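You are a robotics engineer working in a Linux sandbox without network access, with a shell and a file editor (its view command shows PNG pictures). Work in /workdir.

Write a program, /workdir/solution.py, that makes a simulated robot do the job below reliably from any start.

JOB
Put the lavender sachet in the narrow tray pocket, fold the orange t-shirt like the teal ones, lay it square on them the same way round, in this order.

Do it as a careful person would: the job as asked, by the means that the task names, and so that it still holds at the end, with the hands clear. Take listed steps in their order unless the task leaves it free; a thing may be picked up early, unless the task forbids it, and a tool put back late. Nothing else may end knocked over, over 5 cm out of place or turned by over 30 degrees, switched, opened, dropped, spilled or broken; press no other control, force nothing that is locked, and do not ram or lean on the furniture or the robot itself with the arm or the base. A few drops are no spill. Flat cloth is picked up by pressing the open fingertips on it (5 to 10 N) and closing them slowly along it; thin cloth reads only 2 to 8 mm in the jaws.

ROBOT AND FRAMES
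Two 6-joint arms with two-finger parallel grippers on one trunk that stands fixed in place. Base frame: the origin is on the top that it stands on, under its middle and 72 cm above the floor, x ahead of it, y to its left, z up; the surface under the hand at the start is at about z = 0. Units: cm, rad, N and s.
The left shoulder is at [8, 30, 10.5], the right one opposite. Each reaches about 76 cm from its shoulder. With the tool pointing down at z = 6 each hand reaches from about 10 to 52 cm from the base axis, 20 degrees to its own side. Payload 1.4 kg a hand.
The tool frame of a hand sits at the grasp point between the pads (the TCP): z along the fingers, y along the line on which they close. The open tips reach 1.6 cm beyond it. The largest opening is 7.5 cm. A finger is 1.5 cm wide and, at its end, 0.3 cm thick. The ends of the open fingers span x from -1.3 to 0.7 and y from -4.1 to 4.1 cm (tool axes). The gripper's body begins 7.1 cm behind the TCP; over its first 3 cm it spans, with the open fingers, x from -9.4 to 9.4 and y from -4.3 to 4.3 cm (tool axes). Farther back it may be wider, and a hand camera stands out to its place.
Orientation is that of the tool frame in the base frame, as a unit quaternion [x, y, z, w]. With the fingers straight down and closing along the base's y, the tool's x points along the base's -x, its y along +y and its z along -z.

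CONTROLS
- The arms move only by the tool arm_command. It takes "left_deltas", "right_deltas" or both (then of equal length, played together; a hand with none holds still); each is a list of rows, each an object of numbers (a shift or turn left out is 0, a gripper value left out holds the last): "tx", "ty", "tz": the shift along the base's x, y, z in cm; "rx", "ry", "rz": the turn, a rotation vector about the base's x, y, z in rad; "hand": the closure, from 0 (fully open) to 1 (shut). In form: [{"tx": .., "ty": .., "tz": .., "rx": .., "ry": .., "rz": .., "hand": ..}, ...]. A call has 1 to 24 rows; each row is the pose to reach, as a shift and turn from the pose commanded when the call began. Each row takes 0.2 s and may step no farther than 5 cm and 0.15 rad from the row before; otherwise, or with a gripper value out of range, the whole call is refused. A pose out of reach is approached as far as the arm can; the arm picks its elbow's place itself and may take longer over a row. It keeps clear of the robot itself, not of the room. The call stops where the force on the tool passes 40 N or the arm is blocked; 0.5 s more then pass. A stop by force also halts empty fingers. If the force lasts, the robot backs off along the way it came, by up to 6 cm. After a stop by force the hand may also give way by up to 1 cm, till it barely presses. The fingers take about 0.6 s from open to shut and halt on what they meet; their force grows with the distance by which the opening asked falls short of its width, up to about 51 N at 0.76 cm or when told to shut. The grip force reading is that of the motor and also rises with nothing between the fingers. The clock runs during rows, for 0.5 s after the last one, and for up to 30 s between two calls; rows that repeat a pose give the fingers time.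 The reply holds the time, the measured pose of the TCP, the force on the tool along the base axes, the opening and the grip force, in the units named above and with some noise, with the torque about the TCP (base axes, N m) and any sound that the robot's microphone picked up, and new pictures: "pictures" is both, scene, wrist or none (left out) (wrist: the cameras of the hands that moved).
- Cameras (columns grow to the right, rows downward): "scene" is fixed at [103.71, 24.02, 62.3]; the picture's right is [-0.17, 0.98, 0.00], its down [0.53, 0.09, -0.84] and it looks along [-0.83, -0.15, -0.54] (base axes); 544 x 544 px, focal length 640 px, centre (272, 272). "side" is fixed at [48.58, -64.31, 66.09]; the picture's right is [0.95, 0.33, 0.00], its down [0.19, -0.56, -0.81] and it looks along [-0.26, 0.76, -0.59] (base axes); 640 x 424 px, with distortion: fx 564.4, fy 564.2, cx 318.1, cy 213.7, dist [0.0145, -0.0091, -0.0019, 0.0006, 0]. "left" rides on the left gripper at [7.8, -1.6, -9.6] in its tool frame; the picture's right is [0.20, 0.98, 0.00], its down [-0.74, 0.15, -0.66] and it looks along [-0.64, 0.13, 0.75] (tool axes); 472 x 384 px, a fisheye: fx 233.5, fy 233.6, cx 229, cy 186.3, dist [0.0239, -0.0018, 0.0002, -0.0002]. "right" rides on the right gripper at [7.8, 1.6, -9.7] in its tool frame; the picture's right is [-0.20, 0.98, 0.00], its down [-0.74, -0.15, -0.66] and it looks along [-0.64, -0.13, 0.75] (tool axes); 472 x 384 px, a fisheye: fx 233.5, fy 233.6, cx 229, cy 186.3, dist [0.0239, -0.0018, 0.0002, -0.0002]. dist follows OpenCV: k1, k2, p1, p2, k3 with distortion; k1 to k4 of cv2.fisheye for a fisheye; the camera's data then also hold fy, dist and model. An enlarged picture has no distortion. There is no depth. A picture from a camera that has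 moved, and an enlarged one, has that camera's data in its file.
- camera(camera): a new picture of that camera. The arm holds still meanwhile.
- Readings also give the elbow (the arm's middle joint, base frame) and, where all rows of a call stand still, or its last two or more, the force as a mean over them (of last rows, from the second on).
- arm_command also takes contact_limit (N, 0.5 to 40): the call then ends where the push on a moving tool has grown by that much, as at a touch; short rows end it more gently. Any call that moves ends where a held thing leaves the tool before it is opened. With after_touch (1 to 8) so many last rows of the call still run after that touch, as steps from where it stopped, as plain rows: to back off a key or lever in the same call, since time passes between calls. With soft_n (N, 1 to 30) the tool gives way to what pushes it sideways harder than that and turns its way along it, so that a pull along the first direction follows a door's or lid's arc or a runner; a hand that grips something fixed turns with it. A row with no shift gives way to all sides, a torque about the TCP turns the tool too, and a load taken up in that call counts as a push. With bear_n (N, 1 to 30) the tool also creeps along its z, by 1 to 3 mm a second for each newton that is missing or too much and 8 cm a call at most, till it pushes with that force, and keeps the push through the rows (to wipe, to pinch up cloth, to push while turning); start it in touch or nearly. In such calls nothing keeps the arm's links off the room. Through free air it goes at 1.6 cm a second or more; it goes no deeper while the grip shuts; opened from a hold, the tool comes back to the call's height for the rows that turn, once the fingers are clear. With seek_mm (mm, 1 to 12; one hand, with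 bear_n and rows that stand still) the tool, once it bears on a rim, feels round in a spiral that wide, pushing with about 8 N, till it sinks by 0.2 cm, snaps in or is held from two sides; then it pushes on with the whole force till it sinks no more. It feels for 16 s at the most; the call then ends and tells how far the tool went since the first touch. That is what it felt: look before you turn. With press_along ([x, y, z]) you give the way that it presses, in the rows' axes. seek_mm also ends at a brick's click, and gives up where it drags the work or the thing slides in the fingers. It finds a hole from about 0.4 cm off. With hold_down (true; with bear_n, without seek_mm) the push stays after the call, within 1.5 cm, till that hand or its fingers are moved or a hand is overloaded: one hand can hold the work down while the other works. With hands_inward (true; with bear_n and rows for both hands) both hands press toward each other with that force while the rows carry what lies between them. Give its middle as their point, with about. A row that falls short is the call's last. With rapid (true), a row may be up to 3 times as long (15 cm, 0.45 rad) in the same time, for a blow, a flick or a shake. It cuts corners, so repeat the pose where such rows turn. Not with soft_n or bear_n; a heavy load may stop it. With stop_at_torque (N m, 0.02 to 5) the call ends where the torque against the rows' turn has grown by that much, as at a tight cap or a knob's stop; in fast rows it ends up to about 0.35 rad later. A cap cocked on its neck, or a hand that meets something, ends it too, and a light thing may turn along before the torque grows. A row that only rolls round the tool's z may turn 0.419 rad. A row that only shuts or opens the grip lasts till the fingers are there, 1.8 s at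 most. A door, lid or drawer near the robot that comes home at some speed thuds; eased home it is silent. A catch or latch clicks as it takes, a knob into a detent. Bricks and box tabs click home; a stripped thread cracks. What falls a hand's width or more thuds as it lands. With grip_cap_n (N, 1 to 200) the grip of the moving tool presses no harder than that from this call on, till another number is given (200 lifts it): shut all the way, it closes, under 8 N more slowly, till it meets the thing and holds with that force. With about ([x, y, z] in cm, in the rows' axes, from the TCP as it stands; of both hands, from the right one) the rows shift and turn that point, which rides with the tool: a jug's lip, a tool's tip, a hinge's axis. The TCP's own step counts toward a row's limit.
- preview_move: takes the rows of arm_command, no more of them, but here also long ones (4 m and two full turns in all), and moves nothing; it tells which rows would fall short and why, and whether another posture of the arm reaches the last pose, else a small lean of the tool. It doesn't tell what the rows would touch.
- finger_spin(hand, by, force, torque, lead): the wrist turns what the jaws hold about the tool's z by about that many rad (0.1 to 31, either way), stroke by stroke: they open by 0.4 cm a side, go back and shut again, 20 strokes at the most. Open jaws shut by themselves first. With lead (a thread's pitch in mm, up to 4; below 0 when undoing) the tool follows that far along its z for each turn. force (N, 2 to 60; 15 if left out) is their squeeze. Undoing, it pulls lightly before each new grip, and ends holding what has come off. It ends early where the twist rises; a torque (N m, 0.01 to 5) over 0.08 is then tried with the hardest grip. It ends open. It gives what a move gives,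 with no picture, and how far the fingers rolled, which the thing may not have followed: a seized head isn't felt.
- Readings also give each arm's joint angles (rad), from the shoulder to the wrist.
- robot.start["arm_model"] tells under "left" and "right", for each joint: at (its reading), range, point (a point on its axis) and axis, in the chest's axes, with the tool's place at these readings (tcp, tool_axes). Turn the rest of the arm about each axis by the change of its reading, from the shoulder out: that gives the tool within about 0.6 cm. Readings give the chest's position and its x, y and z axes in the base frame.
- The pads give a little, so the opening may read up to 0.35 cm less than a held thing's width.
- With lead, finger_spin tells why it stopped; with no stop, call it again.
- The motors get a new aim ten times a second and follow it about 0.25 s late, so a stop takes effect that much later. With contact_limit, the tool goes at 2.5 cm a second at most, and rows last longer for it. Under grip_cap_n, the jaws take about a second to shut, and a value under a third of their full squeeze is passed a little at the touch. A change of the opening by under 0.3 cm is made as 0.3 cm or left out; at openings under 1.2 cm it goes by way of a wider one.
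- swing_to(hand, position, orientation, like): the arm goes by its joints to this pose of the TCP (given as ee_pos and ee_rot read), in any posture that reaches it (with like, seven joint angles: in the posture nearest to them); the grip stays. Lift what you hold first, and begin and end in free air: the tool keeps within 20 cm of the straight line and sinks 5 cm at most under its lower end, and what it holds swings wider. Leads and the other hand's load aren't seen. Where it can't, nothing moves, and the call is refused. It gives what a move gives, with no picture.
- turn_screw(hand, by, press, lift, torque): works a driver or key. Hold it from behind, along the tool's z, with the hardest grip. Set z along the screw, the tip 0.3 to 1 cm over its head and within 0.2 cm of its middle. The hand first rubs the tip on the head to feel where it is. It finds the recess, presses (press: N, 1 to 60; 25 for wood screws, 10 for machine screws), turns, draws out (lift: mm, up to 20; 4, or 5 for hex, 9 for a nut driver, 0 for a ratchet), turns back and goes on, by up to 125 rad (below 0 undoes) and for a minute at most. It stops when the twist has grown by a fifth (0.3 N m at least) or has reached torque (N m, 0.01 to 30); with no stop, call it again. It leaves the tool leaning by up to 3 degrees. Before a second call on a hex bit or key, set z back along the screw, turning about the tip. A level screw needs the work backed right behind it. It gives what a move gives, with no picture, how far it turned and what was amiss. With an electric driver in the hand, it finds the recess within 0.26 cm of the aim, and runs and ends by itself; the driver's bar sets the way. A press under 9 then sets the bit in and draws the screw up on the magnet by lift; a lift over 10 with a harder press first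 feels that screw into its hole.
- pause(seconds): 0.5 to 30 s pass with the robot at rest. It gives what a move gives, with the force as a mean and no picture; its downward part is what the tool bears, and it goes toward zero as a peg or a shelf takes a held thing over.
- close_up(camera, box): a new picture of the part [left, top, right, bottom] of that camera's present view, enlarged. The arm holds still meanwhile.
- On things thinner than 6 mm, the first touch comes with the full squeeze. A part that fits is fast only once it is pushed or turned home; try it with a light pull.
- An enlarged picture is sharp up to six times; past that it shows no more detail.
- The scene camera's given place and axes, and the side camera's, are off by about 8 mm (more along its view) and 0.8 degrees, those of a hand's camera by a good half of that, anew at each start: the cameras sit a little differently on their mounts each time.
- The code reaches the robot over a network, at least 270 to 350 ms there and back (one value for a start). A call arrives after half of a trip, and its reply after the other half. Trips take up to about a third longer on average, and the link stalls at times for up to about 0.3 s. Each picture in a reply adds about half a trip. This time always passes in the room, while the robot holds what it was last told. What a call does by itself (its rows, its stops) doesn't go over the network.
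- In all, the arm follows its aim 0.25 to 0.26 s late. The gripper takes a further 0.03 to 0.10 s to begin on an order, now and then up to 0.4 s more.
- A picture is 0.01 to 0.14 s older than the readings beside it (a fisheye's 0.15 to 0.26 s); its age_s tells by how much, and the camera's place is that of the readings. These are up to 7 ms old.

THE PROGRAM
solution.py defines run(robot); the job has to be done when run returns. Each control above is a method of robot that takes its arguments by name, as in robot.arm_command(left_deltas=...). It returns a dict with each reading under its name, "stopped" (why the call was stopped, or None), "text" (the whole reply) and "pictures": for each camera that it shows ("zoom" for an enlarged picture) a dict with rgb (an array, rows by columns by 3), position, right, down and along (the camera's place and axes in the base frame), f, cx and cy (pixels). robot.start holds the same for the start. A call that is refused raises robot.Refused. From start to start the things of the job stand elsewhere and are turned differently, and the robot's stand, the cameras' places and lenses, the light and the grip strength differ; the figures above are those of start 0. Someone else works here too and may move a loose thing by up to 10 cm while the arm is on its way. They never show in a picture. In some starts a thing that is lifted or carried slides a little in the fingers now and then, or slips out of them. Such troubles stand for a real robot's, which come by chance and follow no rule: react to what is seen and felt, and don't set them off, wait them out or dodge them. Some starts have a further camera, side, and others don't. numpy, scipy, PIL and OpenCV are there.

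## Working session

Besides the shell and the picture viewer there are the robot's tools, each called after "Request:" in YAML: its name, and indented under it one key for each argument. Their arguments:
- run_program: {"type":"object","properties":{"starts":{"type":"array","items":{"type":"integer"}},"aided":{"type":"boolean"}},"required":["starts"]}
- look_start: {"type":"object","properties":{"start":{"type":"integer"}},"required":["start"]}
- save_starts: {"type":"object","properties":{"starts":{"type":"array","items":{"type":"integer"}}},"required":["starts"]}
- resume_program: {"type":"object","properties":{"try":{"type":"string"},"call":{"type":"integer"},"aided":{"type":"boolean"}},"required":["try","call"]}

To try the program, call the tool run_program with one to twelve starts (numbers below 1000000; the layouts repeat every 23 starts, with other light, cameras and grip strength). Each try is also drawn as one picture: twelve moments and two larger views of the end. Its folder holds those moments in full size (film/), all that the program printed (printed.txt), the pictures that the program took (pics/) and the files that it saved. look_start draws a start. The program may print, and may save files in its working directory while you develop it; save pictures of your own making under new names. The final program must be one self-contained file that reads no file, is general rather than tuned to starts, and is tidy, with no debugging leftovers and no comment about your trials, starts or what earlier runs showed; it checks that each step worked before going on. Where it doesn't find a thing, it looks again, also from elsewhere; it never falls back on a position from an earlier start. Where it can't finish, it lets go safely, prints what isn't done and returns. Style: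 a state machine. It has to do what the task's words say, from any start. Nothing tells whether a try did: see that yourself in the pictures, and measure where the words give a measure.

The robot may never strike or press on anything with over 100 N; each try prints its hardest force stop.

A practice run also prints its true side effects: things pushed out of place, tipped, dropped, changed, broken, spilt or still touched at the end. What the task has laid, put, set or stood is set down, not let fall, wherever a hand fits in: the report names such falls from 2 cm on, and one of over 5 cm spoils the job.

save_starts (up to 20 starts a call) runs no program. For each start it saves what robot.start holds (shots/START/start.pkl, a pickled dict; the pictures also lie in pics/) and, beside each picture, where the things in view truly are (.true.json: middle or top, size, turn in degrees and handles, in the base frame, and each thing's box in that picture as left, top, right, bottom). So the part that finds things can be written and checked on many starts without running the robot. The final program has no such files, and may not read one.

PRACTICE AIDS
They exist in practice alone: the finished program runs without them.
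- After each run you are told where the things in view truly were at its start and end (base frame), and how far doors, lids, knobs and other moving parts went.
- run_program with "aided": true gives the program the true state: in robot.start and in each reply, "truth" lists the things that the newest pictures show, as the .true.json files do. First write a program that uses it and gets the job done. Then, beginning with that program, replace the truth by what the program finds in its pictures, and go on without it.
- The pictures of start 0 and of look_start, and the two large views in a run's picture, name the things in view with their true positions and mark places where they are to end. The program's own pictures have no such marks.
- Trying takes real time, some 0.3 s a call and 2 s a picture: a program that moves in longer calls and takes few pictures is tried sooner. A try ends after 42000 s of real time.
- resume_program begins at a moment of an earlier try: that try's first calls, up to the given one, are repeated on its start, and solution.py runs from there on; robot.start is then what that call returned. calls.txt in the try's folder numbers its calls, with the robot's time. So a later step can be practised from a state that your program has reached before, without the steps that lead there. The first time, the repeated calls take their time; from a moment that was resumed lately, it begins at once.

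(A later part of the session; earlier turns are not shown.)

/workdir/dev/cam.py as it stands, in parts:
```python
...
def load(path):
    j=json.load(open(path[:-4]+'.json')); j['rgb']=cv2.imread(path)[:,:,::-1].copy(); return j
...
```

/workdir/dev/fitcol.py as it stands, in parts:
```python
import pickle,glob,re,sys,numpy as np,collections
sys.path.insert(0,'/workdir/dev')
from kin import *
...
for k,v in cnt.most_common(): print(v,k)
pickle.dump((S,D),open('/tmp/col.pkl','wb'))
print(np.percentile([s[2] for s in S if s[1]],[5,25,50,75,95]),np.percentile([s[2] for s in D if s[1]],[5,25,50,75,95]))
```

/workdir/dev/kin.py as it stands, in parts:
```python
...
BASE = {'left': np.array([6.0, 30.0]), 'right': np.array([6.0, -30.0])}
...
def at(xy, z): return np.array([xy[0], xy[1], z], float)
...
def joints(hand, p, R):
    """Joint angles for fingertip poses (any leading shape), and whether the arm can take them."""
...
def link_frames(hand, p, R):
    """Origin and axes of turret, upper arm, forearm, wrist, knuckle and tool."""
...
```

```bash
cd /workdir; cat > dev/fitcol2.py <<'E'
import pickle,sys,numpy as np
sys.path.insert(0,'/workdir/dev')
from kin import *
from scipy.optimize import minimize
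S,D=pickle.load(open('/tmp/col.pkl','rb'))
# link, x,y,z,r, mirrored
B=[(0,0,0,-8.5,4.5,0),(0,0,0,-4.5,4,0),(0,2,2,0,3.7,0),(0,2,-2,0,3.7,0),
   (1,0,0,5,3.3,0),(1,0,0,10,3,0),(1,0,0,15,3,0),(1,0,0,20,3,0),(1,0,0,26.4,4.3,0),
   (2,-4,0,5,3.3,0),(2,-3,0,10,3,0),(2,-2,0,15,3,0),(2,-1,0,20,3,0),(2,0,2,25.2,3.3,0),(2,0,-2,25.2,3.3,0),
   (3,-3,0,3,3,0),(3,-5,0,7.4,3.3,0),(3,-8,0,7.4,3,0),(4,0,0,0,3.3,0),(4,0,0,4.5,3.2,0),
   (5,-.3,3.5,-1.5,1,0),(5,-.3,-3.5,-1.5,1,0),(5,-2,3,-5.5,1.8,0),(5,-2,-3,-5.5,1.8,0),(5,-7,2,-10.3,2.4,0),(5,-7,-2,-10.3,2.4,0),(5,-1.5,2,-10.3,2.4,0),(5,-1.5,-2,-10.3,2.4,0),
   (5,7.8,-1.6,-11.2,2,1),(5,3.5,-1,-13.5,1.2,1)]
B=np.array(B,float); link=B[:,0].astype(int); mir=B[:,5]>0; x0=B[:,1:5].copy()
def frames(h,poses):
    o,F=link_frames(h,np.array([p for p,R in poses]),np.array([R for p,R in poses])); F=F[:,link].copy()
    if h=='right': F[:,mir,:,1]*=-1
    return o[:,link],F
def collect(data,two):
    O=[[],[]];Fs=[[],[]];y=[];case=[]
    for i,(P,k,sh) in enumerate(data):
        n=len(next(iter(P.values())))
        idx=[n-1,n-4,n-8,n-12] if k is None else [j for j in (k,k-1,k-4) if j>=2]
        for a,h in enumerate(P if two else list(P)*2):
            o,F=frames(h,[P[h][j] for j in idx]); O[a].append(o);Fs[a].append(F)
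        y+=[-1 if j==k else 1 for j in idx]; case+=[i]*len(idx)
    return [np.concatenate(o) for o in O],[np.concatenate(f) for f in Fs],np.array(y),np.array(case)
sets=[(*collect(S,0),(link[:,None]>=3)&(link[None]<=1)|(link[:,None]==5)&(link[None]==2)),(*collect(D,1),(link[:,None]>=1)&(link[None]>=1))]
def gaps(x,O,F,mask):
    c=[O[a]+np.einsum('nsij,sj->nsi',F[a],x[:,:3]) for a in (0,1)]; I,J=np.nonzero(mask)
    d=c[0][:,I]-c[1][:,J]; n=np.linalg.norm(d,axis=-1); return n-x[I,3]-x[J,3],d/n[...,None],I,J
def loss(v,T,test):
    x=v.reshape(-1,4); L=.03*((x-x0)**2).sum(); G=.06*(x-x0)
    for O,F,y,case,mask in sets:
        g,u,I,J=gaps(x,O,F,mask); b=g.argmin(1); r=np.arange(len(b)); m=g[r,b]; u=u[r,b]
        e=np.maximum(0,.2-y*m)*(case%5!=test); L+=(np.sqrt(e*e+T*T)-T).sum(); w=-y*e/np.sqrt(e*e+T*T)
        np.add.at(G[:,:3],I[b],w[:,None]*np.einsum('nij,ni->nj',F[0][r,I[b]],u)); np.add.at(G[:,:3],J[b],-w[:,None]*np.einsum('nij,ni->nj',F[1][r,J[b]],u))
        np.add.at(G[:,3],I[b],-w); np.add.at(G[:,3],J[b],-w)
    return L,G.ravel()
def report(x,test):
    for O,F,y,case,mask in sets:
        m=gaps(x,O,F,mask)[0].min(1); t=case%5==test
        print(' hit: gap pct 50/90/98/max',np.percentile(m[t&(y<0)],[50,90,98,100]).round(1),' free: gap pct 0/2/10',np.percentile(m[t&(y>0)],[0,2,10]).round(1))
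report(x0,0); r=minimize(loss,x0.ravel(),args=(.5,0),jac=True,method='L-BFGS-B',options=dict(maxiter=150)); x=r.x.reshape(-1,4); report(x,0)
for l,a,b in zip(link,x0,x): print(l,a,b.round(1))
np.save('/tmp/spheres.npy',np.c_[link,x,mir])
E
time python dev/fitcol2.py
```

```text
 hit: gap pct 50/90/98/max [0.9 3.5 4.8 5.3]  free: gap pct 0/2/10 [-1.3 -0.5  0.8]
 hit: gap pct 50/90/98/max [-0.5  1.   2.3  3.7]  free: gap pct 0/2/10 [-6.6 -5.3 -4. ]
 hit: gap pct 50/90/98/max [-0.2  1.5  2.6  3.8]  free: gap pct 0/2/10 [-1.9 -0.4  0.1]
 hit: gap pct 50/90/98/max [0.8 2.5 3.1 3.7]  free: gap pct 0/2/10 [-1.6 -0.7  0. ]
0 [ 0.   0.  -8.5  4.5] [ 0.1 -0.  -8.4  4.6]
0 [ 0.   0.  -4.5  4. ] [ 0.   0.  -4.5  4. ]
0 [2.  2.  0.  3.7] [2.  2.8 0.6 3.7]
0 [ 2.  -2.   0.   3.7] [ 2.1 -0.3 -1.2  5.9]
1 [0.  0.  5.  3.3] [1.3 0.1 4.1 4.7]
1 [ 0.  0. 10.  3.] [-0.2  0.7  9.7  2.2]
1 [ 0.  0. 15.  3.] [ 0.6 -2.2 15.4  3.2]
1 [ 0.  0. 20.  3.] [-0.  -0.3 20.   0.6]
1 [ 0.   0.  26.4  4.3] [ 4.5  0.8 28.5  2.2]
2 [-4.   0.   5.   3.3] [-3.4  2.7  3.7  0.9]
2 [-3.  0. 10.  3.] [ 0.6 -3.2 10.3  1.5]
2 [-2.  0. 15.  3.] [-3.5 -0.6 14.4  1.1]
2 [-1.  0. 20.  3.] [ 0.9  0.3 19.   0.8]
2 [ 0.   2.  25.2  3.3] [-0.3  6.1 24.5  0.8]
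2 [ 0.  -2.  25.2  3.3] [ 1.5 -4.7 27.   0.5]
3 [-3.  0.  3.  3.] [-10.   -0.5   0.6   1. ]
3 [-5.   0.   7.4  3.3] [-6.8 -0.8  6.3  0.8]
3 [-8.   0.   7.4  3. ] [-11.8  -0.3   9.9   1.4]
4 [0.  0.  0.  3.3] [-0.3 -1.  -1.5  0.3]
4 [0.  0.  4.5 3.2] [-2.5 -0.1  2.9  0.6]
5 [-0.3  3.5 -1.5  1. ] [-0.3  3.3 -1.8  0.3]
5 [-0.3 -3.5 -1.5  1. ] [-0.8 -2.8  0.7  0.4]
5 [-2.   3.  -5.5  1.8] [-0.1  5.2 -7.   0.2]
5 [-2.  -3.  -5.5  1.8] [-1.1 -5.2 -6.5  0.7]
5 [ -7.    2.  -10.3   2.4] [-8.7  4.8 -7.3  0.6]
5 [ -7.   -2.  -10.3   2.4] [-10.2  -3.9  -7.    0.7]
5 [ -1.5   2.  -10.3   2.4] [-3.5  5.9 -9.8  0.4]
5 [ -1.5  -2.  -10.3   2.4] [ -2.2  -6.2 -14.3   0.4]
5 [  7.8  -1.6 -11.2   2. ] [  8.   -1.9 -12.4   0.7]
5 [  3.5  -1.  -13.5   1.2] [ -0.9  -1.3 -13.5   0.6]
real	0m47.141s
user	0m50.705s
sys	0m10.979s
```

```bash
cd /workdir; sed -i 's/L=.03\*((x-x0)\*\*2).sum(); G=.06\*(x-x0)/W=np.where(link<=1,.08,.6)[:,None]; L=(W*(x-x0)**2).sum(); G=2*W*(x-x0)/; s/L+=(np.sqrt(e\*e+T\*T)-T).sum(); w=-y\*e\/np.sqrt(e\*e+T\*T)/k=np.where(y<0,2,.5 if mask is sets[0][4] else .02); L+=(k*(np.sqrt(e*e+T*T)-T)).sum(); w=-k*y*e\/np.sqrt(e*e+T*T)/' dev/fitcol2.py; time python dev/fitcol2.py
```

```text
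 hit: gap pct 50/90/98/max [0.9 3.5 4.8 5.3]  free: gap pct 0/2/10 [-1.3 -0.5  0.8]
 hit: gap pct 50/90/98/max [-0.5  1.   2.3  3.7]  free: gap pct 0/2/10 [-6.6 -5.3 -4. ]
 hit: gap pct 50/90/98/max [-0.4  0.3  1.4  3.4]  free: gap pct 0/2/10 [-2.9 -1.2 -0.3]
 hit: gap pct 50/90/98/max [-1.2  0.2  1.4  1.9]  free: gap pct 0/2/10 [-8.9 -4.6 -3.3]
0 [ 0.   0.  -8.5  4.5] [ 0.1 -0.  -8.5  4.6]
0 [ 0.   0.  -4.5  4. ] [ 0.  -0.  -4.5  4. ]
0 [2.  2.  0.  3.7] [ 2.5 -0.1  0.6  4.7]
0 [ 2.  -2.   0.   3.7] [ 7.9 -0.  -4.1  1.9]
1 [0.  0.  5.  3.3] [-0.  -0.1  3.1  5.1]
1 [ 0.  0. 10.  3.] [0.6 0.6 8.7 3.7]
1 [ 0.  0. 15.  3.] [-0.1 -1.  15.2  3.8]
1 [ 0.  0. 20.  3.] [ 0.5 -0.3 20.   3.6]
1 [ 0.   0.  26.4  4.3] [-1.3 -0.8 27.1  8. ]
2 [-4.   0.   5.   3.3] [-4.  -0.   5.   3.3]
2 [-3.  0. 10.  3.] [-2.7 -0.7 10.3  4.9]
2 [-2.  0. 15.  3.] [-2.1  0.  14.9  2.6]
2 [-1.  0. 20.  3.] [-1.   0.1 19.9  2.3]
2 [ 0.   2.  25.2  3.3] [ 0.   3.6 25.1  2.9]
2 [ 0.  -2.  25.2  3.3] [-0.1 -3.5 26.   2.8]
3 [-3.  0.  3.  3.] [-4.2  0.6  2.5  2.7]
3 [-5.   0.   7.4  3.3] [-4.7 -0.5  7.3  2.1]
3 [-8.   0.   7.4  3. ] [-9.  -0.4  7.8  3.1]
4 [0.  0.  0.  3.3] [-0.4  0.8  0.8  2.8]
4 [0.  0.  4.5 3.2] [ 0.3 -0.3  4.   2.3]
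5 [-0.3  3.5 -1.5  1. ] [ 0.4  3.3 -1.4  0.7]
5 [-0.3 -3.5 -1.5  1. ] [ 0.2 -3.5 -1.2  0.5]
5 [-2.   3.  -5.5  1.8] [-3.4  3.4 -4.8  1.5]
5 [-2.  -3.  -5.5  1.8] [-1.4 -4.  -4.2  1.2]
5 [ -7.    2.  -10.3   2.4] [-8.   3.5 -9.9  1.8]
5 [ -7.   -2.  -10.3   2.4] [-7.8 -3.7 -9.   2.4]
5 [ -1.5   2.  -10.3   2.4] [-1.8  4.  -8.8  2.2]
5 [ -1.5  -2.  -10.3   2.4] [-0.5 -3.8 -9.8  1.9]
5 [  7.8  -1.6 -11.2   2. ] [  7.7  -1.7 -12.2   1.6]
5 [  3.5  -1.  -13.5   1.2] [  3.7  -1.1 -14.3   1.3]
real	0m51.191s
user	0m53.993s
sys	0m11.852s
```

```bash
cd /workdir; cat > /tmp/x.py <<'E'
src=open('dev/fitcol2.py').read().split('report(x0,0)')[0]; exec(src)
x=np.load('/tmp/spheres.npy')[:,1:5]; x[8]=x0[8]; x[10]=x0[10]
O,F,y,case,mask=sets[0]; g,u,I,J=gaps(x,O,F,mask); m=g.min(1); b=g.argmin(1)
import collections
print(collections.Counter((int(I[k]),int(J[k])) for k in b[y<0]).most_common(14))
bad=np.nonzero((y<0)&(m>1.2))[0]; print(len(bad),(y<0).sum())
for i in bad[:22]:
    P,k,sh=S[case[i]]; h=list(P)[0]; p,R=P[h][k]; print(h[0],'r %.1f z %.0f'%(np.linalg.norm(p[:2]-BASE[h]),p[2]),joints(h,p,R)[0].round(2),m[i].round(1),I[b[i]],J[b[i]])
E
python /tmp/x.py
```

```text
[((28, 4), 87), ((28, 2), 86), ((23, 3), 74), ((26, 3), 62), ((27, 2), 60), ((26, 2), 49), ((20, 3), 34), ((20, 2), 30), ((23, 2), 29), ((22, 3), 28), ((21, 3), 27), ((28, 5), 25), ((27, 3), 24), ((21, 2), 21)]
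13 672
r r 10.3 z 3 [ 1.59 -0.13  2.15  1.3  -0.45  1.21] 1.6 27 2
r r 12.9 z 2 [ 1.16 -0.26  2.22  1.06 -0.02 -0.73] 1.5 20 3
r r 8.6 z 0 [-0.46 -0.11  2.25  1.1  -0.25  0.69] 1.3 27 3
r r 22.3 z 3 [-1.13 -0.55  2.42  0.56  0.64 -0.86] 1.4 28 3
r r 13.7 z 0 [-1.37 -0.22  2.25  0.95  0.06  0.55] 1.8 27 3
l r 15.4 z 2 [-1.15 -0.44  2.28  1.    0.21 -1.32] 1.3 26 3
r r 15.4 z 0 [ 1.28 -0.3   2.28  0.92  0.03 -0.99] 1.3 26 3
l r 8.6 z 2 [ 0.43  0.23  2.07  1.25  0.24 -0.42] 1.6 28 4
r r 22.3 z 0 [ 0.55 -0.44  2.51  0.33  0.47  0.26] 3.4 28 2
l r 12.9 z 0 [-1.23  0.23  1.98  1.29 -0.2   1.41] 1.3 23 3
l r 12.0 z 0 [-1.03  0.19  2.03  1.23 -0.21  1.12] 1.4 23 3
r r 18.9 z 0 [ 1.01 -0.14  2.24  0.79 -0.59  0.64] 1.8 28 3
l r 11.1 z 3 [ 0.57 -0.32  2.22  1.17  0.41 -0.77] 1.8 28 2
```

```bash
cd /workdir; cat > dev/topview.py <<'E'
import sys,json,glob,numpy as np,cv2
sys.path.insert(0,'/workdir/dev'); import cam
def truths(d): return [(l.split()[1],float(l.split()[2]),json.loads(l[l.index('{'):])) for l in open(d+'/log.txt') if l.startswith('TRUTH')]
def view(png,t=None,box=(8,68,-38,22),res=10,z=.5):
    c=cam.load(png); x0,x1,y0,y1=box; im=cam.top(c,x0,x1,y0,y1,res,z)[:,:,::-1].copy(); px=lambda p:(int((y1-p[1])*res),int((x1-p[0])*res))
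    for x in range(int(x0//5*5+5),int(x1),5):
        for y in range(int(y0//5*5+5),int(y1),5): cv2.circle(im,px((x,y)),1,(0,0,0),-1)
    if t:
        for p in t['own_corners']: cv2.circle(im,px(p),4,(255,0,0),1)
        if 'neck' in t: cv2.circle(im,px(t['neck']),4,(0,255,0),1)
    return im
if __name__=='__main__':
    ims=[]
    for n in (5,3,11):
        d=f'runs/010_start{n}'; T=dict((a,c) for a,b,c in truths(d)); t=T.get('flat'); print(n,t and (t['own_corners'],t['neck']))
        ims.append(view(d+'/pics/025_zoom.png',t))
    cv2.imwrite('/tmp/a.png',np.hstack(ims))
E
python dev/topview.py
```

```text
5 ([[16.6, -23.9, 0.8], [16.5, 4.9, 0.6], [47.2, 4.5, 0.1], [50.5, -26.7, 0.1]], [58.3, -11.6, 0.2])
3 ([[14.1, -20.9, 0.9], [14.5, 10.2, 0.7], [45.5, 9.9, 1.0], [48.0, -20.9, 0.1]], [56.6, -5.4, 0.2])
11 ([[14.3, -20.3, 0.2], [14.6, 8.2, 1.2], [45.2, 8.1, 0.1], [42.6, -24.3, 0.1]], [53.9, -9.3, 0.2])
```

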